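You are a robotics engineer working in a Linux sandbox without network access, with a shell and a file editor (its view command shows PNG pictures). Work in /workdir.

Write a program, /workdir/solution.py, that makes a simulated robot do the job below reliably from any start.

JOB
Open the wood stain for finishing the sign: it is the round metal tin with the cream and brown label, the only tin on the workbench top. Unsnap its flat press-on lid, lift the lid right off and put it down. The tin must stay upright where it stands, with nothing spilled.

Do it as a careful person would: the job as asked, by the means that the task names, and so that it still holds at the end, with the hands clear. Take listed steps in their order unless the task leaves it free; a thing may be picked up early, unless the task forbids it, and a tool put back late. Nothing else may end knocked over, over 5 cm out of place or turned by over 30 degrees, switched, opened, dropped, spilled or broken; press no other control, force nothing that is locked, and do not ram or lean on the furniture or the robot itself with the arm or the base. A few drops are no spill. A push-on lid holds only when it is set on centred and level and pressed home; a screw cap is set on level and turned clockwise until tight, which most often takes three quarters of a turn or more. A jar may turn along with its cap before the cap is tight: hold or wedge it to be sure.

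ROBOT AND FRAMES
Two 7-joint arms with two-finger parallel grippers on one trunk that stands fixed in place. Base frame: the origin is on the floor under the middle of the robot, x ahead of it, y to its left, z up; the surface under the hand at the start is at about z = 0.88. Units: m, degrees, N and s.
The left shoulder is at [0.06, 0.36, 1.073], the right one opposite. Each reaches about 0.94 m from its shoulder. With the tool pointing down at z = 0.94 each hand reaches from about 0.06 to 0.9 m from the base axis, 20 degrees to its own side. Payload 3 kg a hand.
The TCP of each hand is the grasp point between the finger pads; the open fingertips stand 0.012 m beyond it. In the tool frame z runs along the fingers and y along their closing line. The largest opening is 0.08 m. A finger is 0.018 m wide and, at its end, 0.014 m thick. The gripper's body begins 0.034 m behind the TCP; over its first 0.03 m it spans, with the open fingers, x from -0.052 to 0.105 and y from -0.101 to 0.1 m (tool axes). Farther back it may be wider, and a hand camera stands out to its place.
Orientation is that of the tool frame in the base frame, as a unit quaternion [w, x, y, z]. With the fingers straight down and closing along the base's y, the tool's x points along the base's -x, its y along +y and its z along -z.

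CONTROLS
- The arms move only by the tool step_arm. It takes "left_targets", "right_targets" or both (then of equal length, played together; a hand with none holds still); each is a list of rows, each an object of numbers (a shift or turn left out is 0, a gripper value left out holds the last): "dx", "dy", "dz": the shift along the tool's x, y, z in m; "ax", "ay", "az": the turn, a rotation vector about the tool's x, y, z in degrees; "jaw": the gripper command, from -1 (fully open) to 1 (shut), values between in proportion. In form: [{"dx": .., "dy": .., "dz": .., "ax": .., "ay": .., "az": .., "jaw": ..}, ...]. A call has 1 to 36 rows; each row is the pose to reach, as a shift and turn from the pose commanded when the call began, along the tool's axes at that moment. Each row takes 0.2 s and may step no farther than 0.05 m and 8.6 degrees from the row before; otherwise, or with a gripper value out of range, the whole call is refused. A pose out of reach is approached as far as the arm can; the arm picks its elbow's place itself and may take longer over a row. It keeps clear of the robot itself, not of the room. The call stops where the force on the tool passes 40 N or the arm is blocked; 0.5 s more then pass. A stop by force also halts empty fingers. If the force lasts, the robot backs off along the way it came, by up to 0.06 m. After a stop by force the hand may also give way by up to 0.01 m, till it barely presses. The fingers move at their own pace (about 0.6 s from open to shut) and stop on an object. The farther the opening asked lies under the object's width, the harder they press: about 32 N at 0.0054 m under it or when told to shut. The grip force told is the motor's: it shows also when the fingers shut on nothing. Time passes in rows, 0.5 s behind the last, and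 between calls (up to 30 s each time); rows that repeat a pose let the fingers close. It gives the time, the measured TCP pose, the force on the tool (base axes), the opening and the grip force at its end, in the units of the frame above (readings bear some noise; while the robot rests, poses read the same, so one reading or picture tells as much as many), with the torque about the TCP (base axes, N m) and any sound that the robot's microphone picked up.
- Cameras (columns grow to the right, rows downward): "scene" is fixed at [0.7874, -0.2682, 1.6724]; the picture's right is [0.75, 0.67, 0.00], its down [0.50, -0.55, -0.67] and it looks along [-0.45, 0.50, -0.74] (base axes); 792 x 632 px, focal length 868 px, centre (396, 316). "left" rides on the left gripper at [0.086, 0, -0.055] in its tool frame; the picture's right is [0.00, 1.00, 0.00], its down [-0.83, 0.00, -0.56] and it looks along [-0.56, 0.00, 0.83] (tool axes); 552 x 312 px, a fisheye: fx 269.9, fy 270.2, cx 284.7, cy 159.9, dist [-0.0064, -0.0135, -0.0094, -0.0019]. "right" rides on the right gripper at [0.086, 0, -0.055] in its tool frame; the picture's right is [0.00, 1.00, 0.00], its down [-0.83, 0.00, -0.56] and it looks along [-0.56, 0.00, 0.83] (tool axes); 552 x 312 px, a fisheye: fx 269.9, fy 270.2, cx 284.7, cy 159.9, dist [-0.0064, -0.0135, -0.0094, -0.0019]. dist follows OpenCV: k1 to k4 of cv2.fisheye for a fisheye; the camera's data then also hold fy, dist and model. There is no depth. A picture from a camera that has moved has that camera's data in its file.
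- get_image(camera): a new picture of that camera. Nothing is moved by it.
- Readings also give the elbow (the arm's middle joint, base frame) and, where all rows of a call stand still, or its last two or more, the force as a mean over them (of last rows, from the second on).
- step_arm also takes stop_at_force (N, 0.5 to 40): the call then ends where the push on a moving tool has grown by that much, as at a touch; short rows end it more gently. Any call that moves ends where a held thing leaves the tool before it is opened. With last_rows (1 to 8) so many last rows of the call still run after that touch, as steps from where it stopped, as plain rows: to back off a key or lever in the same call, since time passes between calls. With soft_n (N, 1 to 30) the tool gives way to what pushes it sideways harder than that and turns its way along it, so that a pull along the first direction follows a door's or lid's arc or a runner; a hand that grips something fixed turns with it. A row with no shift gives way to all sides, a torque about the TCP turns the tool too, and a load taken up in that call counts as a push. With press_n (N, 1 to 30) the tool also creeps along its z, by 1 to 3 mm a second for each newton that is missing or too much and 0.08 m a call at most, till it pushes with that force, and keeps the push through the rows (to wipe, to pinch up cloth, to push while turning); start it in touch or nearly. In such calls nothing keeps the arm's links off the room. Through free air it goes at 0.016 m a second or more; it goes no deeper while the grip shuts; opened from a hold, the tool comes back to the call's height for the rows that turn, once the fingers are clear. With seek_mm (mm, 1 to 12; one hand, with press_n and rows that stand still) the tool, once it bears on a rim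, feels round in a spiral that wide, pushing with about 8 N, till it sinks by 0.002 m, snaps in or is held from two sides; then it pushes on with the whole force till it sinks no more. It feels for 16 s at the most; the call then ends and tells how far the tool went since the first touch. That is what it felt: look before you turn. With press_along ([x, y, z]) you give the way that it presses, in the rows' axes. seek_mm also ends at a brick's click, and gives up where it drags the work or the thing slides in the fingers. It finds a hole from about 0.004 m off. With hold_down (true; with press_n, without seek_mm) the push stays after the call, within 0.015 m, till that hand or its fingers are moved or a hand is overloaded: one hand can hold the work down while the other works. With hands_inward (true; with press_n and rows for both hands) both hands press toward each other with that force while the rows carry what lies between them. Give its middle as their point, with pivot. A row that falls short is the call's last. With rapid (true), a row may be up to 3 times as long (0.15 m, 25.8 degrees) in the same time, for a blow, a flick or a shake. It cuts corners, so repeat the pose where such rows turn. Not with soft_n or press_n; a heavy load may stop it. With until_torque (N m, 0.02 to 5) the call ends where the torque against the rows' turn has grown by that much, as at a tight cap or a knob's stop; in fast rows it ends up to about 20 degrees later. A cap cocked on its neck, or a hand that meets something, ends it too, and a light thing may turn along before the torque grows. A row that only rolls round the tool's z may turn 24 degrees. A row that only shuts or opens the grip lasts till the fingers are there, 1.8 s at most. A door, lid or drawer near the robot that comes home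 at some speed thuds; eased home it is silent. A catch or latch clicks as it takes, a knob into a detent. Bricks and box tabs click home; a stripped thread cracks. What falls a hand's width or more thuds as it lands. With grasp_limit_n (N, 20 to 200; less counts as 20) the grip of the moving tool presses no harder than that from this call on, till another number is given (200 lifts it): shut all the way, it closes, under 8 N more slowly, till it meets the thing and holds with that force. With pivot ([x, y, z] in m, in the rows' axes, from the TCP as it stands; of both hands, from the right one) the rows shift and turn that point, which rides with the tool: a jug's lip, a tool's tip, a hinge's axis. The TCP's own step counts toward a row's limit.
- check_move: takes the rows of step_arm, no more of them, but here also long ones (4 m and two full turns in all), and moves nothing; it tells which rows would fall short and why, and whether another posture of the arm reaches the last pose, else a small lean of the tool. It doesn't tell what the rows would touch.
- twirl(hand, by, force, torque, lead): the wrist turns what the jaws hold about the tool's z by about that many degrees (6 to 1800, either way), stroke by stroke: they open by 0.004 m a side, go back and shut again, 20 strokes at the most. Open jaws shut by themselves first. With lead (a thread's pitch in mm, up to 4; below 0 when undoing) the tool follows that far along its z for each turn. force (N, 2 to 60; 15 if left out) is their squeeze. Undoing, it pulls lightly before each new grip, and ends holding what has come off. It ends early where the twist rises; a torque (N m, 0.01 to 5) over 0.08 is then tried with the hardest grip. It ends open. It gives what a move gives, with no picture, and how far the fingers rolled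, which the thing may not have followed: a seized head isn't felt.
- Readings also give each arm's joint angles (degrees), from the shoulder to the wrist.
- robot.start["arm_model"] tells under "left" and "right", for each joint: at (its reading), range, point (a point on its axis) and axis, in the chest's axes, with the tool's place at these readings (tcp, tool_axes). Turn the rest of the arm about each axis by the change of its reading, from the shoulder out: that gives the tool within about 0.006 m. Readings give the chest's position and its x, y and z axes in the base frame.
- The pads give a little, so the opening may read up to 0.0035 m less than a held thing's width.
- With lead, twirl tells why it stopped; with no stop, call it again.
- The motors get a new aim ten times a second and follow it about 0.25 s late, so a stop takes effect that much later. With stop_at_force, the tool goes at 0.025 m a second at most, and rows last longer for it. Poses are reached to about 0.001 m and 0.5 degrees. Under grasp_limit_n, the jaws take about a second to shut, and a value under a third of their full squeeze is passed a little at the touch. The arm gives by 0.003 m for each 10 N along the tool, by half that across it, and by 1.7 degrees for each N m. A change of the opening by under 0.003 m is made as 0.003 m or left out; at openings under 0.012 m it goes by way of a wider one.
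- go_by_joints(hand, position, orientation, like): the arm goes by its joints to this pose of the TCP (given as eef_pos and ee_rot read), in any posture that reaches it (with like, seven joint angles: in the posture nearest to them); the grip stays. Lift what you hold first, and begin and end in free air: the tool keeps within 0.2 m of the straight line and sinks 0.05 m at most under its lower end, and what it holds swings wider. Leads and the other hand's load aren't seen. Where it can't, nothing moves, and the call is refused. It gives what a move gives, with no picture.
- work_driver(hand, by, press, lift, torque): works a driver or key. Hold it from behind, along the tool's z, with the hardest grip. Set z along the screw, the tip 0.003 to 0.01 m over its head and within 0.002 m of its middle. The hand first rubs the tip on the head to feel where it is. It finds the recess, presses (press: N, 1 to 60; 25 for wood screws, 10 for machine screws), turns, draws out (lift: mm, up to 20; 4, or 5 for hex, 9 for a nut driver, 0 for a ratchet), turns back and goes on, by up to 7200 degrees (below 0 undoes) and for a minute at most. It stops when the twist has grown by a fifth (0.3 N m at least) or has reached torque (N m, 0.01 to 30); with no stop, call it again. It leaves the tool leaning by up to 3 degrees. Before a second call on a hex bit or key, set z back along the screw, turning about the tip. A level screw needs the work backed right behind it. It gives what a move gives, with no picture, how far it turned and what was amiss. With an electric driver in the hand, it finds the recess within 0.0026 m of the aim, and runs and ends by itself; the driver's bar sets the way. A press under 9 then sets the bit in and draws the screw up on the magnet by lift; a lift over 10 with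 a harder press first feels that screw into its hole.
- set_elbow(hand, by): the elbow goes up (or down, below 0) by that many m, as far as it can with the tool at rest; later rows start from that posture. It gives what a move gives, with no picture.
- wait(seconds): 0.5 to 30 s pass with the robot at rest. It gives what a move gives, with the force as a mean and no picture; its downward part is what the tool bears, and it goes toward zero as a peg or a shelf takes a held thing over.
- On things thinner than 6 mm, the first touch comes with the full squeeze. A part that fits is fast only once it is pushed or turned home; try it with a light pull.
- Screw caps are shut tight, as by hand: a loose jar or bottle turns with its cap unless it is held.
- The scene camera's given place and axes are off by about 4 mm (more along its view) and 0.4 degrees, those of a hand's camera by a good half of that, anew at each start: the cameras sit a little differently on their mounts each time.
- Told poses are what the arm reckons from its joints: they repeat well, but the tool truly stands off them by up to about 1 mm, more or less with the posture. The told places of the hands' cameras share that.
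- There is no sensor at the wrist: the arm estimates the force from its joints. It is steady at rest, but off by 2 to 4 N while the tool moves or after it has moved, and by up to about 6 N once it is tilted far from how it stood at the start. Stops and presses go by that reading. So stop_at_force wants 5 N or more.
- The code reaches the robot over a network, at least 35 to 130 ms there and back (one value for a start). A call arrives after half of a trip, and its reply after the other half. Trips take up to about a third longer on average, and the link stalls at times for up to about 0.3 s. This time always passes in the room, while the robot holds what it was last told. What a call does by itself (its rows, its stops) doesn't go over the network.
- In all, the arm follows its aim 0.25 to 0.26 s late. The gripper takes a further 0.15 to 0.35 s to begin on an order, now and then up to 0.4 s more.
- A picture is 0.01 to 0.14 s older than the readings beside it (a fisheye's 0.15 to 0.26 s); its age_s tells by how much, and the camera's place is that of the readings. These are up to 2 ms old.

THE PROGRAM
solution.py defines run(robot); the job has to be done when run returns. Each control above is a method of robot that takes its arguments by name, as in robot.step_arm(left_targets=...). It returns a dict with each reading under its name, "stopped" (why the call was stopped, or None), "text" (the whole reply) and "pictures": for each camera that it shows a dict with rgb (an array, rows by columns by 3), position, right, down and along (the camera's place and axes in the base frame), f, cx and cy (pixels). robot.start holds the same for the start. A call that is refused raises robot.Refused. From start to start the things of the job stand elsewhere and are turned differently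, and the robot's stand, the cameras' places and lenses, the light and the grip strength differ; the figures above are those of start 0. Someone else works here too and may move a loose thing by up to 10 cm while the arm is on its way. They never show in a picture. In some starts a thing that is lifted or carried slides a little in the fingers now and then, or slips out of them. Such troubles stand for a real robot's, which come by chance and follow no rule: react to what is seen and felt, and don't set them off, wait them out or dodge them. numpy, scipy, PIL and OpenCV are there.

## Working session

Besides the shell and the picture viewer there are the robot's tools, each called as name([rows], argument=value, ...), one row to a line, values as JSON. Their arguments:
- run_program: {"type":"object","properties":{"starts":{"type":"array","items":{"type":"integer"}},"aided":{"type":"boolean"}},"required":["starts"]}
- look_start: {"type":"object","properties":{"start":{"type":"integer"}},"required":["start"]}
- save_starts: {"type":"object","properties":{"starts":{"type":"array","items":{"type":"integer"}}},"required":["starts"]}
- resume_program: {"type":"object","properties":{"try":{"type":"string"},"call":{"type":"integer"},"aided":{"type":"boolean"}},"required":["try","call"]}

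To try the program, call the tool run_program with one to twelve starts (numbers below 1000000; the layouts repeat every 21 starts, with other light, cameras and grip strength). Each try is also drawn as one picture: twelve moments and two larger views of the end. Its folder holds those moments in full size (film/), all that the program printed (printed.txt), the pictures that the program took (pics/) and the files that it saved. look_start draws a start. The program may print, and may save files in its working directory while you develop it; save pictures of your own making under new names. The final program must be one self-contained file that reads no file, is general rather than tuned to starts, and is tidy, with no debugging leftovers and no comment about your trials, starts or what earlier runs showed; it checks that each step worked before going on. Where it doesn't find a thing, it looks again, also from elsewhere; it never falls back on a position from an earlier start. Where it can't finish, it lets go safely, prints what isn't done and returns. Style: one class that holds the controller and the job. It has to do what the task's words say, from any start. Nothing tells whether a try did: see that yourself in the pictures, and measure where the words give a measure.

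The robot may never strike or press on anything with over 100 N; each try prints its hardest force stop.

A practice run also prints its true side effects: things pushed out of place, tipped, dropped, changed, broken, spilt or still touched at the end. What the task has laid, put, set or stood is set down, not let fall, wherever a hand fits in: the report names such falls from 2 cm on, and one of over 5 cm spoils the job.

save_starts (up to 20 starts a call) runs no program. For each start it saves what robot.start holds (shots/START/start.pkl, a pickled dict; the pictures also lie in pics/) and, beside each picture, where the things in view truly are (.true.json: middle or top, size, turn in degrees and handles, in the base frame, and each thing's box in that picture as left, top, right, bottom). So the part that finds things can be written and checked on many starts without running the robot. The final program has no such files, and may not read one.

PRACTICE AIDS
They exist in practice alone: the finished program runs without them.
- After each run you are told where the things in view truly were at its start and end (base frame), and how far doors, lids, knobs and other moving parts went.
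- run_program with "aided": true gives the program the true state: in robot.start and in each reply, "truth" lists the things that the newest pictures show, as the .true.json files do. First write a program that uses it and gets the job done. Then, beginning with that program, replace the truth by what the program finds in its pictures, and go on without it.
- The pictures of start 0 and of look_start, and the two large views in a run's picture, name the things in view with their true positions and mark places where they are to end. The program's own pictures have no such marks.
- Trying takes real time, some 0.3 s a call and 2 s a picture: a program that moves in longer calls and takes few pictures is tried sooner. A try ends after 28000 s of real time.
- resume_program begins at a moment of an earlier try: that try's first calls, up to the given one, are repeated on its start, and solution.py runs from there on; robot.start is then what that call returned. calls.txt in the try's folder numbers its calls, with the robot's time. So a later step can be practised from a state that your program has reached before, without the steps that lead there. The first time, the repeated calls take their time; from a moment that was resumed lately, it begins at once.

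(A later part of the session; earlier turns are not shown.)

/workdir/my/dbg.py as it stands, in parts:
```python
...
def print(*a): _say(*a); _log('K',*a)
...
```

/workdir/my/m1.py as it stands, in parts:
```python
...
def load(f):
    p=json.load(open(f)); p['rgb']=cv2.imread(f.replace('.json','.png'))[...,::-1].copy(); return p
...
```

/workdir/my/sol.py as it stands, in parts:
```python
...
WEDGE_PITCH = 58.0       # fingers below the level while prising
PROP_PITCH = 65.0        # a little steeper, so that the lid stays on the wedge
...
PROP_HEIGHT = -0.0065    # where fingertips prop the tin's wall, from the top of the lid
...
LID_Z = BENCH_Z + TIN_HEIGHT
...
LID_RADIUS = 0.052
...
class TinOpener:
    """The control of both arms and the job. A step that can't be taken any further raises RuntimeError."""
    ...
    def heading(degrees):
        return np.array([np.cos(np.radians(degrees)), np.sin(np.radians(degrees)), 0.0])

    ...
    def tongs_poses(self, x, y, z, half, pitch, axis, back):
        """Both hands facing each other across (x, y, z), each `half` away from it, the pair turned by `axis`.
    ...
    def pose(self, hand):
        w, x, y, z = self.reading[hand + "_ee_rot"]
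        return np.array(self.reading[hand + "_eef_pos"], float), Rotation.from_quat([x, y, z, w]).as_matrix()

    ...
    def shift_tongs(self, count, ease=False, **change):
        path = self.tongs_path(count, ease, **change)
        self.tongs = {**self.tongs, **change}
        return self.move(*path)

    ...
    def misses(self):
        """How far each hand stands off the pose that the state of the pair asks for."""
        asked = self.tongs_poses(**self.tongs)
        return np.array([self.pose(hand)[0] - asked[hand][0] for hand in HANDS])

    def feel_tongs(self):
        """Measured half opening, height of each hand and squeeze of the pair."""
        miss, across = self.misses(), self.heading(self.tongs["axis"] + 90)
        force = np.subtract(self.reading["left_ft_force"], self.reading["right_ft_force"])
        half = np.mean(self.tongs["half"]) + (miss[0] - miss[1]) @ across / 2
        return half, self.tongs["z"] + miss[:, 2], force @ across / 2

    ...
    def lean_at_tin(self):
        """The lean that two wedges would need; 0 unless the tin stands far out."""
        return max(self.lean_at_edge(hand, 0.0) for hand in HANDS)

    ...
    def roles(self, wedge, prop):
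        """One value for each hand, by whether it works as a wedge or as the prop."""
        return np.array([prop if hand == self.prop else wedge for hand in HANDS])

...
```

View /workdir/runs/058_start1067/film.png

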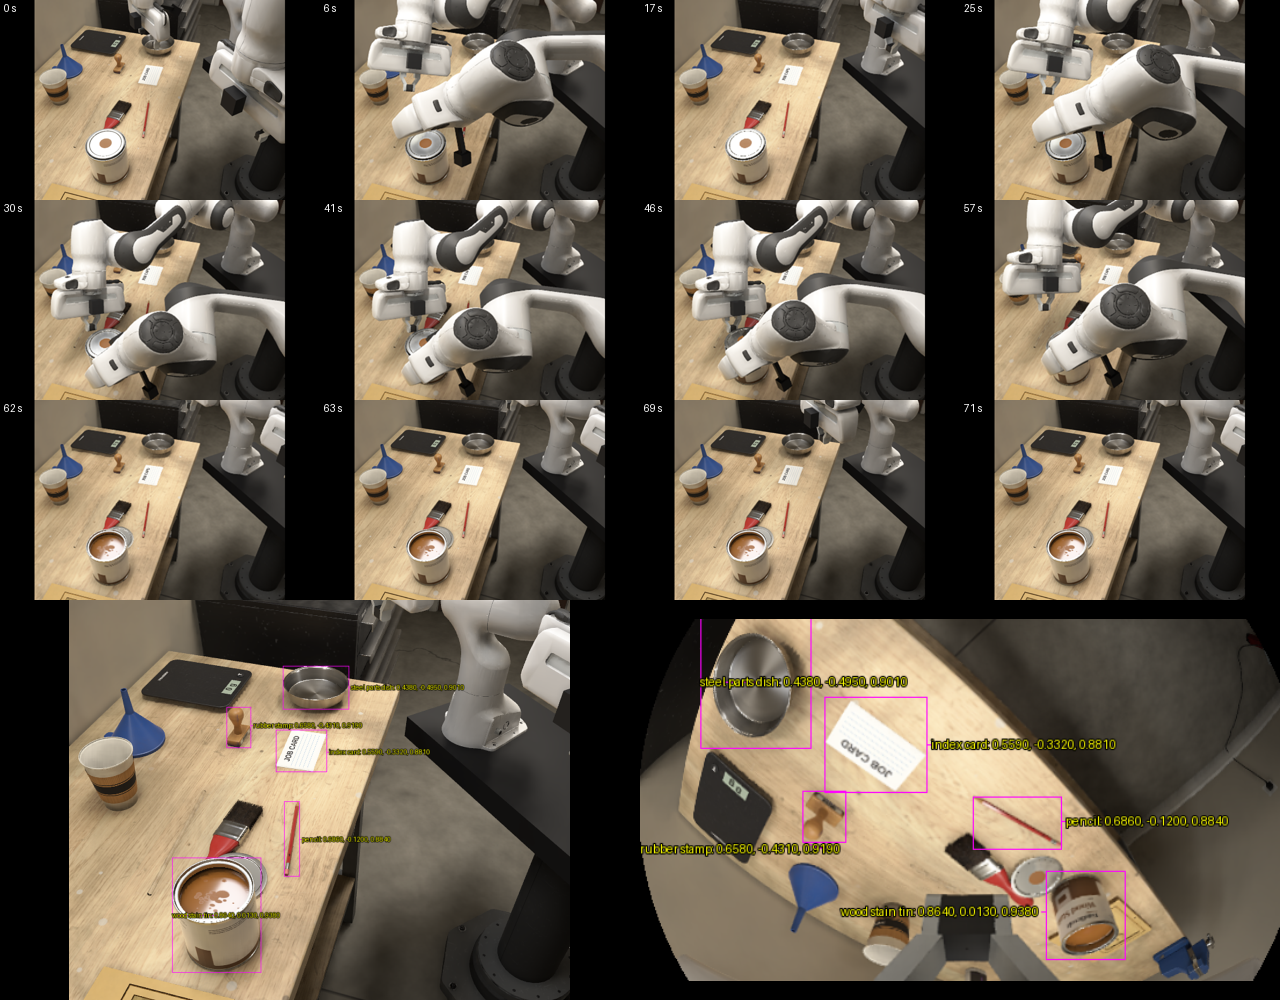

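```bash
cd /workdir; sed -n 285,378p solution.py
```

```text
        that are plainly something else, cells that are pale (paper, or only glare), cells seen."""
        bench = self.top - TIN_HEIGHT
        colours, seen = self.sample(picture, PLAN, bench + 0.003)
        eye = np.array(picture["position"])
        height = eye[2] - bench
        seen &= np.linalg.norm(PLAN - eye[:2], axis=-1) < 2.2 * height
        for rise in np.linspace(0, TIN_HEIGHT, 12):
            spread = height / max(height - rise, 0.02)
            shadow = eye[:2] + (self.tin[:2] - eye[:2]) * spread
            seen &= np.linalg.norm(PLAN - shadow, axis=-1) > (TIN_RADIUS + 0.009) * spread
        seen = cv2.erode(seen.astype(np.uint8), self.disc(0.005)) > 0
        log = np.log(cv2.GaussianBlur(colours, (0, 0), 0.8) + 8)
        wood = seen & (log[..., 0] - log[..., 2] > 0.15) & (colours[..., 1] < 235)
        if wood.sum() < 500:
            return log * 0, seen & False, seen | True, seen & False
        wood &= log.mean(-1) > np.percentile(log.mean(-1)[wood], 95) - 0.45
        log -= np.median(log[wood], axis=0)
        light, red = log.mean(-1), log[..., 0] - log[..., 1]
        yellow = cv2.GaussianBlur(log[..., 1] - log[..., 2], (0, 0), 1)
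        lines = cv2.morphologyEx(log[..., 1], cv2.MORPH_BLACKHAT, self.disc(0.0125))
        marked = ((yellow > 0.095) | (red > 0.1) | (lines > 0.18) | (np.hypot(*np.gradient(light)) > 0.07)
                  | (light < -0.55) | ((yellow < -0.1) & (light < -0.15)))
        return log, marked & seen, (yellow < -0.14) | ~seen, seen

    @staticmethod
    def behind_front_edge(bare):
        """Cells behind the longest side of the bare bench that faces the robot; the rest is floor."""
        outline = cv2.approxPolyDP(cv2.convexHull(cv2.findNonZero(bare.astype(np.uint8))), 3, True)[:, 0]
        corners = PLAN[outline[:, 1], outline[:, 0]]
        inward = (np.roll(corners, -1, 0) - corners)[:, ::-1] * [1, -1]
        front = np.argmax((inward * corners).sum(1))
        return (PLAN - corners[front]) @ inward[front] > 0

    def map_bench(self, pictures):
        """Cells of bare bench, and cells where something tall may stand."""
        log, marked, pale, seen = map(np.array, zip(*map(self.bench_view, pictures)))
        busy = cv2.morphologyEx((marked.any(0) | pale.all(0)).astype(np.uint8), cv2.MORPH_CLOSE, self.disc(0.005))
        regions = cv2.connectedComponents(1 - busy, connectivity=4)[1]
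        woody = (busy == 0) & (seen & (np.abs(log).max(-1) < 0.15)).any(0)
        if not woody.any():
            return woody, woody
        bare = regions == np.argmax(np.bincount(regions[woody]))
        dark = (seen & (log.min(-1) < -0.5)).any(0) & self.behind_front_edge(bare)
        spread = np.where(seen[..., None], log, -9).max(0) - np.where(seen[..., None], log, 9).min(0)
        shifting = (spread.max(-1) > 0.35) | (seen.sum(0) < 2)
        tall = cv2.morphologyEx((dark & shifting).astype(np.uint8), cv2.MORPH_OPEN, self.disc(0.0075))
        return bare, (cv2.dilate(tall, self.disc(0.035)) > 0) & dark

    def rank_spots(self, bare, tall):
        """Places (x, y, axis of the pair) where the lid and both hands fit, best first."""
        room, headroom = (cv2.distanceTransform(m.astype(np.uint8), cv2.DIST_L2, 5) * CELL for m in (bare, ~tall))

        def least(field, points):
            cells = np.clip(np.round((points - PLAN[0, 0]) / CELL).astype(int), 0, np.array(field.shape) - 1)
            return field[cells[..., 0], cells[..., 1]].min(1)

        def lack(have, want):
            return np.maximum(1 - have / want, 0) ** 2

        # Outlines of the hands and of the fingertips, along and across the pair's axis.
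        hand = [(r, t) for r in np.linspace(0.02, 0.125, 5) for t in np.linspace(-0.1, 0.1, 9)]
        hand += [(r, t) for r in (0.15, 0.175, 0.2) for t in (-0.035, 0, 0.035)]
        hands = np.vstack([hand, np.negative(hand)])
        tips = np.array([(r, t) for r in (-0.075, 0.075) for t in (-0.014, 0.014)])

        fits = room[::2, ::2] > LID_RADIUS - 0.004
        places, margin = PLAN[::2, ::2][fits], room[::2, ::2][fits] - LID_RADIUS
        ranked = []
        for axis in range(-60, 61, 15):
            basis = np.array([self.heading(axis + 90)[:2], self.heading(axis)[:2]])
            outline = places[:, None] + hands @ basis
            to_tin = np.linalg.norm(outline - self.tin[:2], axis=-1).min(1) - TIN_RADIUS
            stretch = np.max([np.linalg.norm(places + SIDE[h] * 0.115 * basis[0] - SHOULDER[:2] * [1, SIDE[h]], axis=1)
                              for h in HANDS], axis=0)
            cost = (4 * lack(margin, 0.025) + 10 * lack(least(headroom, outline), 0.035) + 8 * lack(to_tin, 0.05)
                    + 2 * lack(least(room, places[:, None] + tips @ basis), 0.012) + (axis / 60) ** 2
                    + (np.maximum(places[:, 0] - 0.6, 0) / 0.07) ** 2
                    + np.linalg.norm(places - self.tin[:2], axis=1) / 0.3)
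            usable = (to_tin > 0.025) & (stretch < 0.775)
            ranked += [(c, *place, axis) for c, place in zip(cost[usable], places[usable])]
        return [spot[1:] for spot in sorted(ranked)]

    def stain_shows(self):
        """Whether the left camera sees the brown stain, not the grey lid, where the tin's mouth should be."""
        offsets = np.stack(np.meshgrid(*[np.linspace(-0.025, 0.025, 11)] * 2), -1)
        colours, seen = self.sample(self.picture("left"), self.tin[:2] + offsets, self.top - LID_THICKNESS)
        return np.mean(seen & (self.warmth(colours) > 0.24)) > 0.5

    # ------------------------------------------------------------------ finding the work

    def raise_hands(self, left_y=0.2, right_y=-0.2, x=0.48):
        """Both hands high above the bench's near side, pointing down."""
        down = np.diag([-1.0, 1.0, -1.0])
        poses = {hand: (np.array([x, y, LID_Z + 0.21]), down) for hand, y in zip(HANDS, (left_y, right_y))}
```

```bash
cd /workdir; python3 -c "
from PIL import Image
d='runs/058_start1067/'
ims=[Image.open(d+'pics/%s.png'%n).convert('RGB') for n in ('021_left','042_left','049_left','053_right')]
W=Image.new('RGB',(1104*1,624))
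for i,im in enumerate(ims): W.paste(im,((i%2)*552,(i//2)*312))
f=[Image.open(d+'film/%s.png'%n).convert('RGB') for n in ('05_41s','06_46s','07_57s')]
print(f[0].size)
W.save('my/v.png')
"; cat runs/058_start1038/calls.txt | tr '\n' ';'; cat runs/058_start1038/printed.txt; cat my/dbg.py; cat my/far.py; cat my/k.sh
```

```text
(640, 400)
1 3.6 s step_arm;2 3.8 s get_image;3 6.3 s step_arm;4 6.4 s get_image;5 7.9 s step_arm;6 9.7 s step_arm;7 10.8 s step_arm;8 12.0 s step_arm;9 13.3 s step_arm;10 14.9 s step_arm;11 18.4 s step_arm;12 18.5 s get_image;13 18.7 s get_image;14 21.9 s step_arm;15 22.0 s get_image;16 22.2 s get_image;17 26.6 s step_arm;18 26.8 s get_image;19 28.3 s step_arm;20 30.4 s step_arm;21 31.4 s step_arm;22 32.5 s step_arm;23 34.8 s step_arm;24 36.3 s step_arm;25 37.7 s step_arm;26 38.8 s step_arm;27 41.0 s step_arm;28 42.5 s step_arm;29 44.2 s step_arm;30 45.3 s step_arm;31 47.5 s step_arm;32 48.8 s step_arm;33 50.0 s step_arm;34 51.1 s step_arm;35 52.1 s step_arm;36 53.1 s step_arm;37 54.6 s step_arm;38 57.4 s step_arm;39 57.6 s get_image;40 58.0 s check_move;41 65.9 s step_arm;42 67.2 s step_arm;43 67.3 s check_move;44 70.6 s step_arm;45 72.0 s step_arm;46 73.5 s step_arm;47 75.0 s step_arm;48 79.4 s step_arm;49 80.9 s step_arm;50 82.8 s step_arm;51 85.6 s step_arm;52 85.8 s get_image;53 89.5 s step_arm;54 89.7 s get_image;55 93.1 s step_arm;Done: the tin stands open and its lid lies on the bench.


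# ---- practice instrumentation
np.set_printoptions(precision=1, suppress=True, linewidth=200)
_T={}
_say=print
def _log(*a):
    with open('log.txt','a') as f: _say(*a,file=f)
def print(*a): _say(*a); _log('K',*a)
def _wrap(name,after):
    f=getattr(TinOpener,name)
    def g(self,*a,**k):
        r=f(self,*a,**k); after(self,r,a,k); return r
    setattr(TinOpener,name,g)
def _note(s,r,a,k):
    t=r.get('truth') or []
    if isinstance(t,dict): t=t.get('things',[])
    for x in t: _T[x['name']]=x
    if r.get('stopped'): _log('STOP',r['stopped'][:80])
    for l in r['text'].splitlines():
        if not l.startswith(('time','left_','right_','chest')) and 'pictures' not in r or 'short' in l or 'heard' in l: _log('   txt',l[:200])
_wrap('note',_note)
def _err(p): return (np.array(p[:2])-_T['lid']['centre'][:2])*1000 if 'lid' in _T and p is not None else ''
def _lid():
    if 'lid' not in _T: return ''
    l=_T['lid']; t=_T.get('wood stain tin',l); return f"lid-tin {np.round((np.array(l['centre'])-t['centre'])*1000-[0,0,61])} tilt {l['tilt']} tin {t['centre'][:2]}"
_wrap('calibrate_sight',lambda s,r,a,k:_log('K cal',_err(s.tin),'lean%.0f'%s.lean_at_tin()) if s.lean_at_tin() else _log('cal',_err(s.tin),'bias',s.sight_error[:2]*1000))
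_wrap('locate_lid',lambda s,r,a,k:(_log('K loc',_err(r),_lid() if s.unsnapped else (_T.get('wood stain tin') or {}).get('turn',''))))
_wrap('touch_lid',lambda s,r,a,k:_log('K touch',r,'%.1f'%(s.top*1000)))
_wrap('seat_wedges',lambda s,r,a,k:_log('K seat',r,s.tongs['axis']))
_wrap('drive_wedges',lambda s,r,a,k:_log('K drive',r,'P' if s.unsnapped else '','o%.0f'%(52-np.mean(s.tongs['half'])*1000)))
_wrap('clamp_lid',lambda s,r,a,k:_log('K clamp',r,'h%.1f H%.0f'%(s.feel_tongs()[0]*1000,s.feel_tongs()[2])))
_wrap('lift_lid',lambda s,r,a,k:_log('K lift',r,_lid()))
_wrap('set_down',lambda s,r,a,k:_log('K down',r,np.array([s.tongs[q] for q in 'xy'])*1000,s.tongs['axis']))
def _st(s,r,a,k):
    h,z,H=s.feel_tongs(); _log('  cmd h%.1f z%s a%.0f | h%.1f z%s H%.0f %s'%(np.mean(s.tongs['half'])*1000,np.round((s.tongs['z']-s.top)*1000,1),s.tongs['axis'],h*1000,(z-s.top)*1000,H,'P' if s.unsnapped else ''))
_wrap('shift_tongs',_st)
def _spots(s,r,a,k):
    bare,tall=a; v=np.zeros(bare.shape+(3,),np.uint8); v[bare]=200; v[tall]=(0,0,255)
    if r: cv2.circle(v,tuple(int(q) for q in ((np.array(r[0][:2])-PLAN[0,0])/CELL)[::-1]),21,(0,160,0),1)
    cv2.imwrite('map.png',v[::-1,::-1])
_wrap('rank_spots',_spots)
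_wrap('feel_wall',lambda s,r,a,k:_log('W r%.0f=%.1f'%(a[0],r*1000)))
import glob,re,sys
for d in sorted(glob.glob('runs/0*')):
    n=int(d[5:8]); s=int(d.split('start')[1])
    if n<int(sys.argv[1]) or s%21!=17: continue
    L=open(d+'/log.txt').read().splitlines()
    out=[];on=False
    for l in L:
        if l.startswith('W r'): on=True; out.append(l[2:]); continue
        if l.startswith('K touch'): out.append(l[8:])
        m=re.match(r'\s+cmd h([\d.]+) z(\[.*?\]|\S+) a(\S+) \| h([\d.]+) z\[(.*?)\] H(\S+) ?(P?)',l)
        if m and m.group(1)=='31.0' and float(m.group(2))<10: out.append('t'+','.join(m.group(5).split()))
        if m and on and float(m.group(1))<55: out.append('%s:%s/%s%s'%(m.group(1).rstrip('0').rstrip('.'),m.group(4),','.join(m.group(5).split()),m.group(7)))
        if l.startswith('K lift'): out.append(l[2:]); break
        if l.startswith('STOP'): out.append('STOP')
        if l.startswith('K seat False'): out.append('SEATFAIL'); on=False
    print(d[5:],' '.join(out)); print()
#!/bin/bash
# key lines of the last batch
n=${2:-$(ls runs | sort | tail -1 | cut -d_ -f1)}
for d in $(ls -d runs/${n}_* | sort -V); do echo -n "${d#runs/}: "; grep -h -E "${1:-^K|STOP}" $(find $d -name log.txt) | sed 's/^K //' | tr '\n' ';'; echo; done
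```

View /workdir/my/v.png

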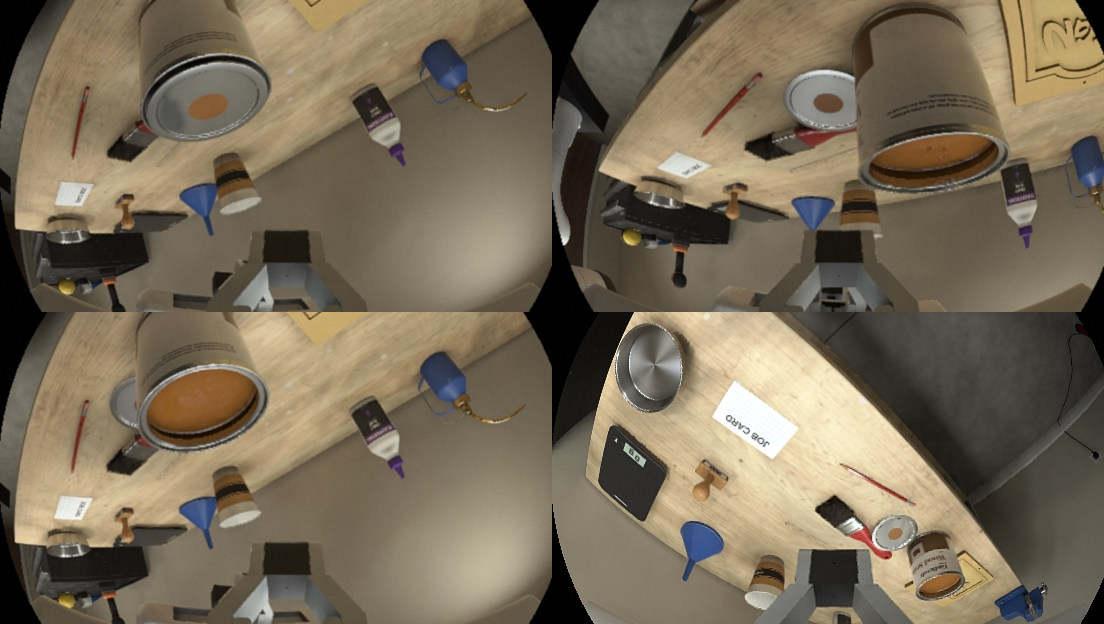

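View /workdir/runs/058_start1038/film.png

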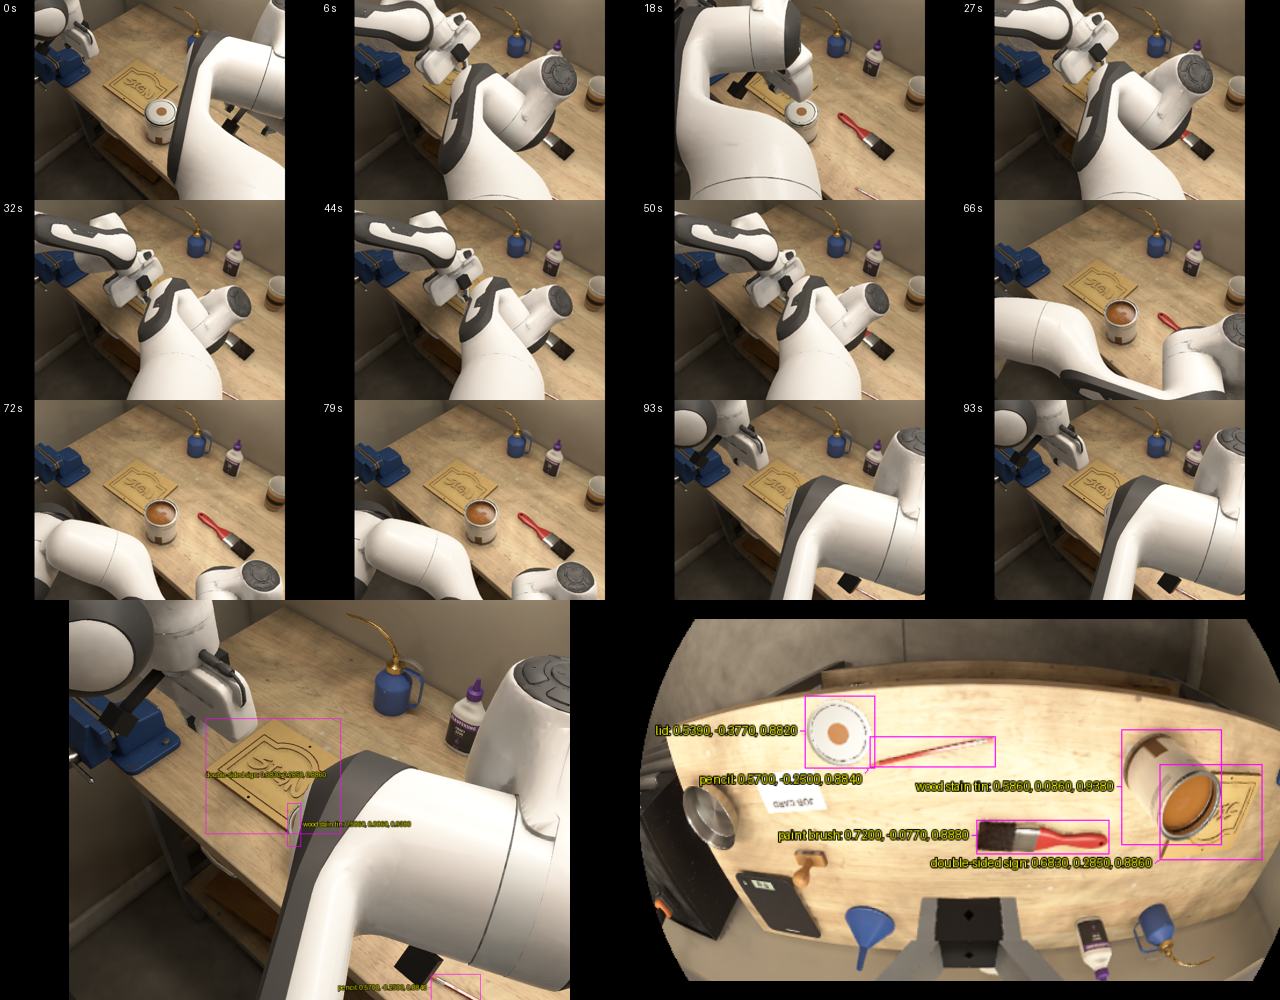

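```bash
cd /workdir; cat my/sol.py my/dbg.py > solution.py; python3 -m py_compile solution.py && echo ok
```

```text
ok
```

run_program(starts=[1067,1038], aided=true)

```text
start 1067: the program ran to its end; ended at 79 s after 48 calls; force stops 0; side effects: none; picture: runs/059_start1067/film.png
truly, at the start (base frame, m): wood stain tin middle [0.866, 0.011, 0.938], turned -45.0 degrees; pencil middle [0.686, -0.12, 0.884], turned -123.0 degrees; index card middle [0.559, -0.332, 0.881], turned -131.0 degrees; paint brush middle [0.803, -0.152, 0.888], turned -140.0 degrees; rubber stamp middle [0.658, -0.431, 0.919], turned -135.0 degrees; stirring rod middle [0.859, -0.209, 0.883], turned -130.0 degrees; lid middle [0.866, 0.011, 0.999], turned -45.0 degrees; paper cup middle [0.923, -0.357, 0.936], turned -45.0 degrees; right workbench drawer middle [0.663, -0.28, 0.759], slid to 0.0 (shut 0.0, open 0.385); steel parts dish middle [0.438, -0.495, 0.901], turned -45.0 degrees
truly, at the end (base frame, m): wood stain tin middle [0.865, 0.009, 0.938], turned -45.0 degrees; lid middle [0.57, -0.204, 0.882], turned -57.0 degrees; index card middle [0.556, -0.341, 0.881], turned -133.0 degrees; pencil middle [0.686, -0.12, 0.884], turned -123.0 degrees; rubber stamp middle [0.658, -0.431, 0.919], turned -135.0 degrees; steel parts dish middle [0.438, -0.495, 0.901], turned -45.0 degrees
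truly, parts that move: right workbench drawer slides from 0 (shut) to 385 (open) mm: 0 at the start, 0 to 0 on the way, 0 at the end; kitchen scale tare button slides from 0 (shut) to 2 (open) mm: -0 at the start, -0 to -0 on the way, -0 at the end
Done: the tin stands open and its lid lies on the bench.

start 1038: the program ran to its end; ended at 93 s after 55 calls; force stops 0; side effects: none; picture: runs/059_start1038/film.png
truly, at the start (base frame, m): wood stain tin middle [0.586, 0.084, 0.938], turned 123.0 degrees; vice jaw middle [0.485, 0.57, 0.95], slid to -0.0 (shut 0.0, open 0.08); lid middle [0.586, 0.084, 0.999], turned 123.0 degrees; vice screw bar middle [0.41, 0.57, 0.926], turned to -0.0 degrees (shut 0.0, open 200.0); double-sided sign middle [0.683, 0.285, 0.886], turned -88.0 degrees; pencil middle [0.57, -0.25, 0.884], turned -78.0 degrees; paint brush middle [0.72, -0.077, 0.888], turned -95.0 degrees; stirring rod middle [0.8, -0.077, 0.883], turned -85.0 degrees; left workbench drawer middle [0.667, 0.279, 0.759], slid to 0.0 (shut 0.0, open 0.385); paper cup middle [0.95, -0.137, 0.936], turned 0.0 degrees; index card middle [0.63, -0.49, 0.881], turned -86.0 degrees
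truly, at the end (base frame, m): wood stain tin middle [0.586, 0.085, 0.938], turned 124.0 degrees; pencil middle [0.57, -0.25, 0.884], turned -78.0 degrees; lid middle [0.537, -0.373, 0.882], turned 139.0 degrees; double-sided sign middle [0.683, 0.285, 0.886], turned -88.0 degrees; paint brush middle [0.72, -0.077, 0.888], turned -95.0 degrees
truly, parts that move: vice jaw slides from 0 (shut) to 80 (open) mm: -0 at the start, -0 to -0 on the way, -0 at the end; vice screw bar turns from 0 (shut) to 200 (open) degrees: -0 at the start, -0 to -0 on the way, -0 at the end; left workbench drawer slides from 0 (shut) to 385 (open) mm: 0 at the start, 0 to 0 on the way, 0 at the end; right workbench drawer slides from 0 (shut) to 385 (open) mm: 0 at the start, 0 to 0 on the way, 0 at the end
Done: the tin stands open and its lid lies on the bench.
```

```bash
cd /workdir; cp my/sol.py solution.py; sed -n '/K loc/,/K down/p' runs/059_start1067/log.txt | cut -c1-170; echo ----; sed -n '/K seat/,/K down/p' runs/059_start1038/log.txt | cut -c1-170; diff <(cut -d' ' -f4 runs/058_start1038/calls.txt) <(cut -d' ' -f4 runs/059_start1038/calls.txt); paste runs/058_start1038/calls.txt runs/059_start1038/calls.txt | sed -n 26,46p
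```

```text
K loc [-1.8 -2.9] 
  cmd h60.0 z-7.5 a0 | h60.2 z[-7.4 -7. ] H-0 
  cmd h60.0 z-7.5 a12 | h60.1 z[-6.6 -6.6] H0 
  cmd h60.0 z-7.5 a12 | h59.7 z[-7.8 -7.4] H0 
  cmd h49.5 z-7.5 a12 | h52.0 z[-7.4 -8.1] H5 
  cmd h60.0 z-7.5 a12 | h59.8 z[-8.  -7.8] H0 
W r12=52.0
  cmd h60.0 z[-3.  -6.5] a12 | h59.7 z[-3.2 -6.8] H-0 
  cmd h60.0 z[-3.  -6.5] a12 | h60.5 z[-3.2 -6.6] H-0 
  cmd h49.5 z[-3.  -6.5] a12 | h51.9 z[-2.7 -5.9] H4 
  cmd h49.5 z[-5.  -6.5] a12 | h51.9 z[-3.9 -5.9] H4 
  cmd h47.0 z[-4.7 -6.5] a12 | h51.5 z[-3.9 -5.6] H7 
K seat True 12.0
  cmd h46.0 z[-4.  -6.5] a12 | h51.5 z[-4.  -5.6] H9 
   txt heard: pop
  cmd h44.0 z[-4.  -6.5] a12 | h48.9 z[-1.  -5.5] H8 P
K drive True P o8
  cmd h39.0 z[ 3.  -6.5] a12 | h44.9 z[ 4.3 -6.8] H9 P
K clamp True h44.9 H9
  cmd h39.0 z50.0 a12 | h45.3 z[50. 49.] H11 P
K lift True lid-tin [-65.  -5.  64.] tilt 6 tin [0.865, 0.009]
  cmd h46.0 z63.0 a0 | h52.5 z[62.5 63.7] H16 P
  cmd h46.0 z-81.3 a0 | h52.4 z[-81.9 -81.1] H14 P
  cmd h46.0 z-91.3 a0 | h52.4 z[-92.8 -90.8] H15 P
  cmd h46.0 z-100.3 a0 | h52.5 z[-101.4 -100. ] H13 P
  cmd h51.0 z-101.8 a0 | h52.6 z[-101.6 -100.5] H3 P
  cmd h58.0 z-101.8 a0 | h57.7 z[-101.5 -100.9] H-3 P
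  cmd h63.0 z-98.3 a0 | h63.1 z[-99.1 -97.6] H-1 P
  cmd h46.0 z-76.3 a0 | h46.0 z[-76.7 -76.2] H-0 P
  cmd h46.0 z63.0 a0 | h46.6 z[62.6 64.2] H-0 P
K down True [ 570. -200.] 0
----
K seat True 0.0
  cmd h46.0 z[-4. -4.] a0 | h51.6 z[-3.8 -3.8] H11 
  cmd h44.0 z[-4. -4.] a0 | h51.6 z[-3.8 -3.8] H16 
   txt heard: pop
  cmd h42.0 z[-4. -4.] a0 | h45.9 z[-0.2 -0.4] H9 P
K drive True P o10
  cmd h38.0 z[-2. -2.] a0 | h44.3 z[0.8 0.7] H15 P
K clamp True h44.3 H15
  cmd h38.0 z50.0 a0 | h44.3 z[50.5 49.8] H14 P
K lift True lid-tin [-1. -1. 67.] tilt 2 tin [0.586, 0.085]
  cmd h46.0 z63.0 a15 | h52.2 z[61.8 64. ] H20 P
  cmd h46.0 z-81.3 a15 | h52.1 z[-84.6 -80.3] H17 P
  cmd h46.0 z-91.3 a15 | h52.1 z[-94.1 -90.4] H18 P
  cmd h46.0 z-100.3 a15 | h52.3 z[-102.  -99.] H19 P
  cmd h51.0 z-101.8 a15 | h52.5 z[-101.9 -101.4] H6 P
  cmd h58.0 z-101.8 a15 | h57.0 z[-101.9 -101.4] H-3 P
  cmd h63.0 z-98.3 a15 | h62.4 z[ -98.4 -100. ] H-1 P
  cmd h46.0 z-76.3 a15 | h46.1 z[-76.6 -77.1] H-1 P
  cmd h46.0 z63.0 a15 | h45.8 z[63.1 61.9] H0 P
K down True [ 540. -375.] 15
26 38.8 s step_arm	26 38.6 s step_arm
27 41.0 s step_arm	27 40.9 s step_arm
28 42.5 s step_arm	28 42.3 s step_arm
29 44.2 s step_arm	29 44.0 s step_arm
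30 45.3 s step_arm	30 45.0 s step_arm
31 47.5 s step_arm	31 47.3 s step_arm
32 48.8 s step_arm	32 48.5 s step_arm
33 50.0 s step_arm	33 49.8 s step_arm
34 51.1 s step_arm	34 50.8 s step_arm
35 52.1 s step_arm	35 51.9 s step_arm
36 53.1 s step_arm	36 53.2 s step_arm
37 54.6 s step_arm	37 54.6 s step_arm
38 57.4 s step_arm	38 57.5 s step_arm
39 57.6 s get_image	39 57.6 s get_image
40 58.0 s check_move	40 58.2 s check_move
41 65.9 s step_arm	41 66.0 s step_arm
42 67.2 s step_arm	42 67.3 s step_arm
43 67.3 s check_move	43 67.5 s check_move
44 70.6 s step_arm	44 70.8 s step_arm
45 72.0 s step_arm	45 72.2 s step_arm
46 73.5 s step_arm	46 73.7 s step_arm
```

```bash
cd /workdir; cat > my/probe.py <<'E'
import numpy as np
def run(robot):
    s=robot.start
    print(s.get('stopped'), [l for l in s['text'].splitlines() if l.startswith('heard')])
    for h in ('left','right'): print(h, s[h+'_eef_pos'], s[h+'_ft_force'])
    for c in ('left','right','scene'):
        r=robot.get_image(camera=c)
    t=r.get('truth') or []
    if isinstance(t,dict): t=t.get('things',[])
    for x in t:
        if x['name'] in ('lid','wood stain tin'): print(x['name'],x['centre'],x.get('tilt'))
E
cp my/probe.py solution.py
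```

```text
(no output)
```

resume_program(try="058_start1067", call=31, aided=true)

```text
start 1067: the program ran to its end; ended at 44 s after 3 calls; force stops 0; side effects: stain tin is still touched; stain tin/cap is still touched; picture: runs/060_start1067/film.png
truly, at the start (base frame, m): wood stain tin middle [0.866, 0.011, 0.938], turned -45.0 degrees; pencil middle [0.686, -0.12, 0.884], turned -123.0 degrees; index card middle [0.559, -0.332, 0.881], turned -131.0 degrees; paint brush middle [0.803, -0.152, 0.888], turned -140.0 degrees; rubber stamp middle [0.658, -0.431, 0.919], turned -135.0 degrees; stirring rod middle [0.859, -0.209, 0.883], turned -130.0 degrees; lid middle [0.866, 0.011, 0.999], turned -45.0 degrees; paper cup middle [0.923, -0.357, 0.936], turned -45.0 degrees; right workbench drawer middle [0.663, -0.28, 0.759], slid to 0.0 (shut 0.0, open 0.385); steel parts dish middle [0.438, -0.495, 0.901], turned -45.0 degrees
truly, at the end (base frame, m): wood stain tin middle [0.866, 0.01, 0.939], turned -44.0 degrees; lid middle [0.867, 0.009, 1.006], turned -44.0 degrees; paint brush middle [0.803, -0.152, 0.888], turned -140.0 degrees; stirring rod middle [0.859, -0.209, 0.883], turned -130.0 degrees; double-sided sign middle [1.032, 0.13, 0.886], turned -133.0 degrees; pencil middle [0.686, -0.12, 0.884], turned -123.0 degrees; paper cup middle [0.923, -0.357, 0.936], turned -45.0 degrees; glue bottle middle [1.202, -0.184, 0.967], turned -135.0 degrees; index card middle [0.559, -0.332, 0.881], turned -131.0 degrees; rubber stamp middle [0.658, -0.431, 0.919], turned -135.0 degrees
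truly, parts that move: right workbench drawer slides from 0 (shut) to 385 (open) mm: 0 at the start, 0 to 0 on the way, 0 at the end; left workbench drawer slides from 0 (shut) to 385 (open) mm: 0 at the start, 0 to 0 on the way, 0 at the end; kitchen scale tare button slides from 0 (shut) to 2 (open) mm: -0 at the start, -0 to -0 on the way, -0 at the end
None ['heard: pop']
left [0.8552, 0.0683, 1.0065] [-1.8, 7.6, 2.0]
right [0.8801, -0.0525, 1.0052] [2.8, -13.4, 0.4]
wood stain tin [0.866, 0.01, 0.939] 0
lid [0.867, 0.009, 1.006] 4
```

resume_program(try="058_start1067", call=32, aided=true)

```text
start 1067: the program ran to its end; ended at 46 s after 3 calls; force stops 0; side effects: stain tin/cap is still touched; picture: runs/061_start1067/film.png
truly, at the start (base frame, m): wood stain tin middle [0.866, 0.011, 0.938], turned -45.0 degrees; pencil middle [0.686, -0.12, 0.884], turned -123.0 degrees; index card middle [0.559, -0.332, 0.881], turned -131.0 degrees; paint brush middle [0.803, -0.152, 0.888], turned -140.0 degrees; rubber stamp middle [0.658, -0.431, 0.919], turned -135.0 degrees; stirring rod middle [0.859, -0.209, 0.883], turned -130.0 degrees; lid middle [0.866, 0.011, 0.999], turned -45.0 degrees; paper cup middle [0.923, -0.357, 0.936], turned -45.0 degrees; right workbench drawer middle [0.663, -0.28, 0.759], slid to 0.0 (shut 0.0, open 0.385); steel parts dish middle [0.438, -0.495, 0.901], turned -45.0 degrees
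truly, at the end (base frame, m): wood stain tin middle [0.867, 0.01, 0.938], turned -45.0 degrees; lid middle [0.868, 0.005, 1.01], turned -45.0 degrees; paint brush middle [0.803, -0.152, 0.888], turned -140.0 degrees; stirring rod middle [0.859, -0.209, 0.883], turned -130.0 degrees; double-sided sign middle [1.032, 0.13, 0.886], turned -133.0 degrees; pencil middle [0.686, -0.12, 0.884], turned -123.0 degrees; paper cup middle [0.923, -0.357, 0.936], turned -45.0 degrees; glue bottle middle [1.202, -0.184, 0.967], turned -135.0 degrees; index card middle [0.559, -0.332, 0.881], turned -131.0 degrees; rubber stamp middle [0.658, -0.431, 0.919], turned -135.0 degrees
truly, parts that move: right workbench drawer slides from 0 (shut) to 385 (open) mm: 0 at the start, 0 to 0 on the way, 0 at the end
None []
left [0.8584, 0.062, 1.0117] [-2.1, 10.6, 0.4]
right [0.8803, -0.0552, 1.0031] [3.4, -13.0, -2.0]
wood stain tin [0.867, 0.01, 0.938] 0
lid [0.868, 0.005, 1.01] 10
```

```bash
cd /workdir; cp my/sol.py solution.py; ls runs | tail -4
```

```text
059_start1038
059_start1067
060_start1067
061_start1067
```

```bash
cd /workdir; cat > my/probe2.py <<'E'

def run(robot):
    s=TinOpener(robot)
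    s.tin=np.array([0.8665,0.009,LID_Z]); s.prop='right'
    s.tongs=dict(x=0.868,y=0.007,z=s.top+s.roles(0.003,PROP_HEIGHT),half=LID_RADIUS-s.roles(0.019,0.007),pitch=s.roles(WEDGE_PITCH,PROP_PITCH),axis=12.0,back=0.0)
    m=s.misses().mean(0); a=s.heading(12)
    s.tongs['x']+=(m@a)*a[0]; s.tongs['y']+=(m@a)*a[1]
    s.aim=s.tongs_poses(**s.tongs)
    print('miss',s.misses()*1000,'lean',s.lean_at_tin())
    def show(tag):
        t=None
        for c in ('left','right'):
            r=robot.get_image(camera=c); t=r.get('truth') or t
        if isinstance(t,dict): t=t.get('things',[])
        h,z,H=s.feel_tongs()
        mid=(s.pose('left')[0]+s.pose('right')[0])/2
        print(tag,'h%.1f'%(h*1000),np.round((z-s.top)*1000,1),'H%.0f'%H,'along',np.round(s.misses()@a*1000,1),[(x['name'][:3],np.round((np.array(x['centre'])-[s.tongs['x'],s.tongs['y'],s.top])*1000,0).tolist(),x.get('tilt')) for x in t if x['name'] in('lid',)])
    show('0')
    x0,z0=s.tongs['x'],s.tongs['z']; x1=x0-0.007*s.lean_at_tin(); z1=s.top+0.05
    for t in MODE:
        s.shift_tongs(10 if len(MODE)==1 else 1,ease=len(MODE)==1,x=x0+t*(x1-x0),z=z0+t*(z1-z0)); show('%.2f'%t)
E
(cat my/sol.py my/probe2.py; echo "MODE=[0.025,0.095,0.2,0.35,0.5,0.75,1.0]") > solution.py
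```

```text
(no output)
```

resume_program(try="058_start1067", call=32, aided=true)

```text
start 1067: the program ran to its end; ended at 54 s after 23 calls; force stops 0; side effects: stain tin/cap is still touched; picture: runs/062_start1067/film.png
truly, at the start (base frame, m): wood stain tin middle [0.866, 0.011, 0.938], turned -45.0 degrees; pencil middle [0.686, -0.12, 0.884], turned -123.0 degrees; index card middle [0.559, -0.332, 0.881], turned -131.0 degrees; paint brush middle [0.803, -0.152, 0.888], turned -140.0 degrees; rubber stamp middle [0.658, -0.431, 0.919], turned -135.0 degrees; stirring rod middle [0.859, -0.209, 0.883], turned -130.0 degrees; lid middle [0.866, 0.011, 0.999], turned -45.0 degrees; paper cup middle [0.923, -0.357, 0.936], turned -45.0 degrees; right workbench drawer middle [0.663, -0.28, 0.759], slid to 0.0 (shut 0.0, open 0.385); steel parts dish middle [0.438, -0.495, 0.901], turned -45.0 degrees
truly, at the end (base frame, m): wood stain tin middle [0.865, 0.011, 0.938], turned -46.0 degrees; lid middle [0.796, 0.005, 1.065], turned -45.0 degrees; paint brush middle [0.803, -0.152, 0.888], turned -140.0 degrees; pencil middle [0.686, -0.12, 0.884], turned -123.0 degrees; stirring rod middle [0.859, -0.209, 0.883], turned -130.0 degrees; double-sided sign middle [1.032, 0.13, 0.886], turned -133.0 degrees; paper cup middle [0.923, -0.357, 0.936], turned -45.0 degrees; right workbench drawer middle [0.663, -0.28, 0.759], slid to 0.0 (shut 0.0, open 0.385); index card middle [0.559, -0.332, 0.881], turned -131.0 degrees; glue bottle middle [1.202, -0.184, 0.967], turned -135.0 degrees; rubber stamp middle [0.658, -0.431, 0.919], turned -135.0 degrees
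truly, parts that move: right workbench drawer slides from 0 (shut) to 385 (open) mm: 0 at the start, 0 to 0 on the way, 0 at the end
miss [[-0.23125478  9.27558181  1.85864266]
 [-0.60254641 -5.36610269  0.24539086]] lean 10.164846178175727
0 h46.1 [ 4.9 -6.3] H12 along [ 1.7 -1.7] [('lid', [-0.0, -2.0, 9.0], 10)]
0.03 h45.0 [ 6.4 -4.9] H10 along [ 0.4 -1.7] [('lid', [-1.0, -2.0, 12.0], 12)]
0.10 h44.6 [10.  -0.7] H9 along [ 0.4 -1.8] [('lid', [-1.0, -2.0, 16.0], 12)]
0.20 h44.8 [14.8  5.5] H10 along [-0.1 -1.8] [('lid', [-2.0, -2.0, 22.0], 11)]
0.35 h45.0 [21.5 14.3] H10 along [ 0.3 -1.6] [('lid', [-1.0, -2.0, 29.0], 10)]
0.50 h45.2 [28.  23.4] H11 along [ 0.4 -0.8] [('lid', [-1.0, -2.0, 38.0], 8)]
0.75 h45.2 [41.  36.8] H11 along [ 0.6 -0.6] [('lid', [-1.0, -2.0, 51.0], 7)]
1.00 h45.4 [52.2 51.9] H12 along [ 0.8 -1. ] [('lid', [-1.0, -2.0, 64.0], 5)]
```

```bash
cd /workdir; (cat my/sol.py my/probe2.py; echo "MODE=[1.0]") > solution.py
```

```text
(no output)
```

resume_program(try="058_start1067", call=32, aided=true)

```text
start 1067: the program ran to its end; ended at 49 s after 5 calls; force stops 0; side effects: stain tin/cap is still touched; picture: runs/063_start1067/film.png
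truly, at the start (base frame, m): wood stain tin middle [0.866, 0.011, 0.938], turned -45.0 degrees; pencil middle [0.686, -0.12, 0.884], turned -123.0 degrees; index card middle [0.559, -0.332, 0.881], turned -131.0 degrees; paint brush middle [0.803, -0.152, 0.888], turned -140.0 degrees; rubber stamp middle [0.658, -0.431, 0.919], turned -135.0 degrees; stirring rod middle [0.859, -0.209, 0.883], turned -130.0 degrees; lid middle [0.866, 0.011, 0.999], turned -45.0 degrees; paper cup middle [0.923, -0.357, 0.936], turned -45.0 degrees; right workbench drawer middle [0.663, -0.28, 0.759], slid to 0.0 (shut 0.0, open 0.385); steel parts dish middle [0.438, -0.495, 0.901], turned -45.0 degrees
truly, at the end (base frame, m): wood stain tin middle [0.866, 0.011, 0.938], turned -46.0 degrees; lid middle [0.796, 0.006, 1.066], turned -46.0 degrees; paint brush middle [0.803, -0.152, 0.888], turned -140.0 degrees; pencil middle [0.686, -0.12, 0.884], turned -123.0 degrees; stirring rod middle [0.859, -0.209, 0.883], turned -130.0 degrees; double-sided sign middle [1.032, 0.13, 0.886], turned -133.0 degrees; paper cup middle [0.923, -0.357, 0.936], turned -45.0 degrees; right workbench drawer middle [0.663, -0.28, 0.759], slid to 0.0 (shut 0.0, open 0.385); index card middle [0.559, -0.332, 0.881], turned -131.0 degrees; glue bottle middle [1.202, -0.184, 0.967], turned -135.0 degrees; rubber stamp middle [0.658, -0.431, 0.919], turned -135.0 degrees
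truly, parts that move: right workbench drawer slides from 0 (shut) to 385 (open) mm: 0 at the start, 0 to 0 on the way, 0 at the end
miss [[-0.23125478  9.27558181  1.85864266]
 [-0.60254641 -5.36610269  0.24539086]] lean 10.164846178175727
0 h46.1 [ 4.9 -6.3] H12 along [ 1.7 -1.7] [('lid', [-0.0, -2.0, 9.0], 10)]
1.00 h44.8 [52.4 52.2] H9 along [ 1.2 -1.3] [('lid', [-1.0, -1.0, 65.0], 8)]
```

```bash
cd /workdir; cp my/sol.py solution.py; ls runs | tail -2
```

```text
062_start1067
063_start1067
```

```bash
cd /workdir; cp my/probe.py solution.py
```

```text
(no output)
```

resume_program(try="058_start1067", call=33, aided=true)

```text
start 1067: the program ran to its end; ended at 49 s after 3 calls; force stops 0; side effects: none; picture: runs/064_start1067/film.png
truly, at the start (base frame, m): wood stain tin middle [0.866, 0.011, 0.938], turned -45.0 degrees; pencil middle [0.686, -0.12, 0.884], turned -123.0 degrees; index card middle [0.559, -0.332, 0.881], turned -131.0 degrees; paint brush middle [0.803, -0.152, 0.888], turned -140.0 degrees; rubber stamp middle [0.658, -0.431, 0.919], turned -135.0 degrees; stirring rod middle [0.859, -0.209, 0.883], turned -130.0 degrees; lid middle [0.866, 0.011, 0.999], turned -45.0 degrees; paper cup middle [0.923, -0.357, 0.936], turned -45.0 degrees; right workbench drawer middle [0.663, -0.28, 0.759], slid to 0.0 (shut 0.0, open 0.385); steel parts dish middle [0.438, -0.495, 0.901], turned -45.0 degrees
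truly, at the end (base frame, m): wood stain tin middle [0.866, 0.01, 0.938], turned -45.0 degrees; lid middle [0.807, -0.078, 0.889], turned -85.0 degrees; paint brush middle [0.803, -0.152, 0.888], turned -140.0 degrees; pencil middle [0.686, -0.12, 0.884], turned -123.0 degrees; stirring rod middle [0.859, -0.209, 0.883], turned -130.0 degrees; double-sided sign middle [1.032, 0.13, 0.886], turned -133.0 degrees; paper cup middle [0.923, -0.357, 0.936], turned -45.0 degrees; right workbench drawer middle [0.663, -0.28, 0.759], slid to 0.0 (shut 0.0, open 0.385); index card middle [0.559, -0.332, 0.881], turned -131.0 degrees; glue bottle middle [1.202, -0.184, 0.967], turned -135.0 degrees; rubber stamp middle [0.658, -0.431, 0.919], turned -135.0 degrees
truly, parts that move: right workbench drawer slides from 0 (shut) to 385 (open) mm: 0 at the start, 0 to 0 on the way, 0 at the end
None []
left [0.7873, 0.0546, 1.0578] [-1.4, -3.0, -1.2]
right [0.8087, -0.0476, 1.0604] [-0.2, -0.2, 0.6]
wood stain tin [0.866, 0.01, 0.938] 0
lid [0.807, -0.078, 0.889] 8
```

```bash
cd /workdir; cp my/sol.py solution.py; python3 -c "
from PIL import Image
import json
d='runs/058_start1067/'
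for n in ('021_left','042_left'): 
    j=json.load(open(d+'pics/%s.json'%n)); print({k:j[k] for k in j if k in('position','age_s')})
Image.open(d+'film/06_46s.png').crop((150,200,400,400)).resize((1000,800),Image.LANCZOS).save('my/v.png')"
```

```text
{'position': [0.8448, 0.1823, 1.1253], 'age_s': 0.235}
{'position': [0.7664, 0.154, 1.0593], 'age_s': 0.256}
```

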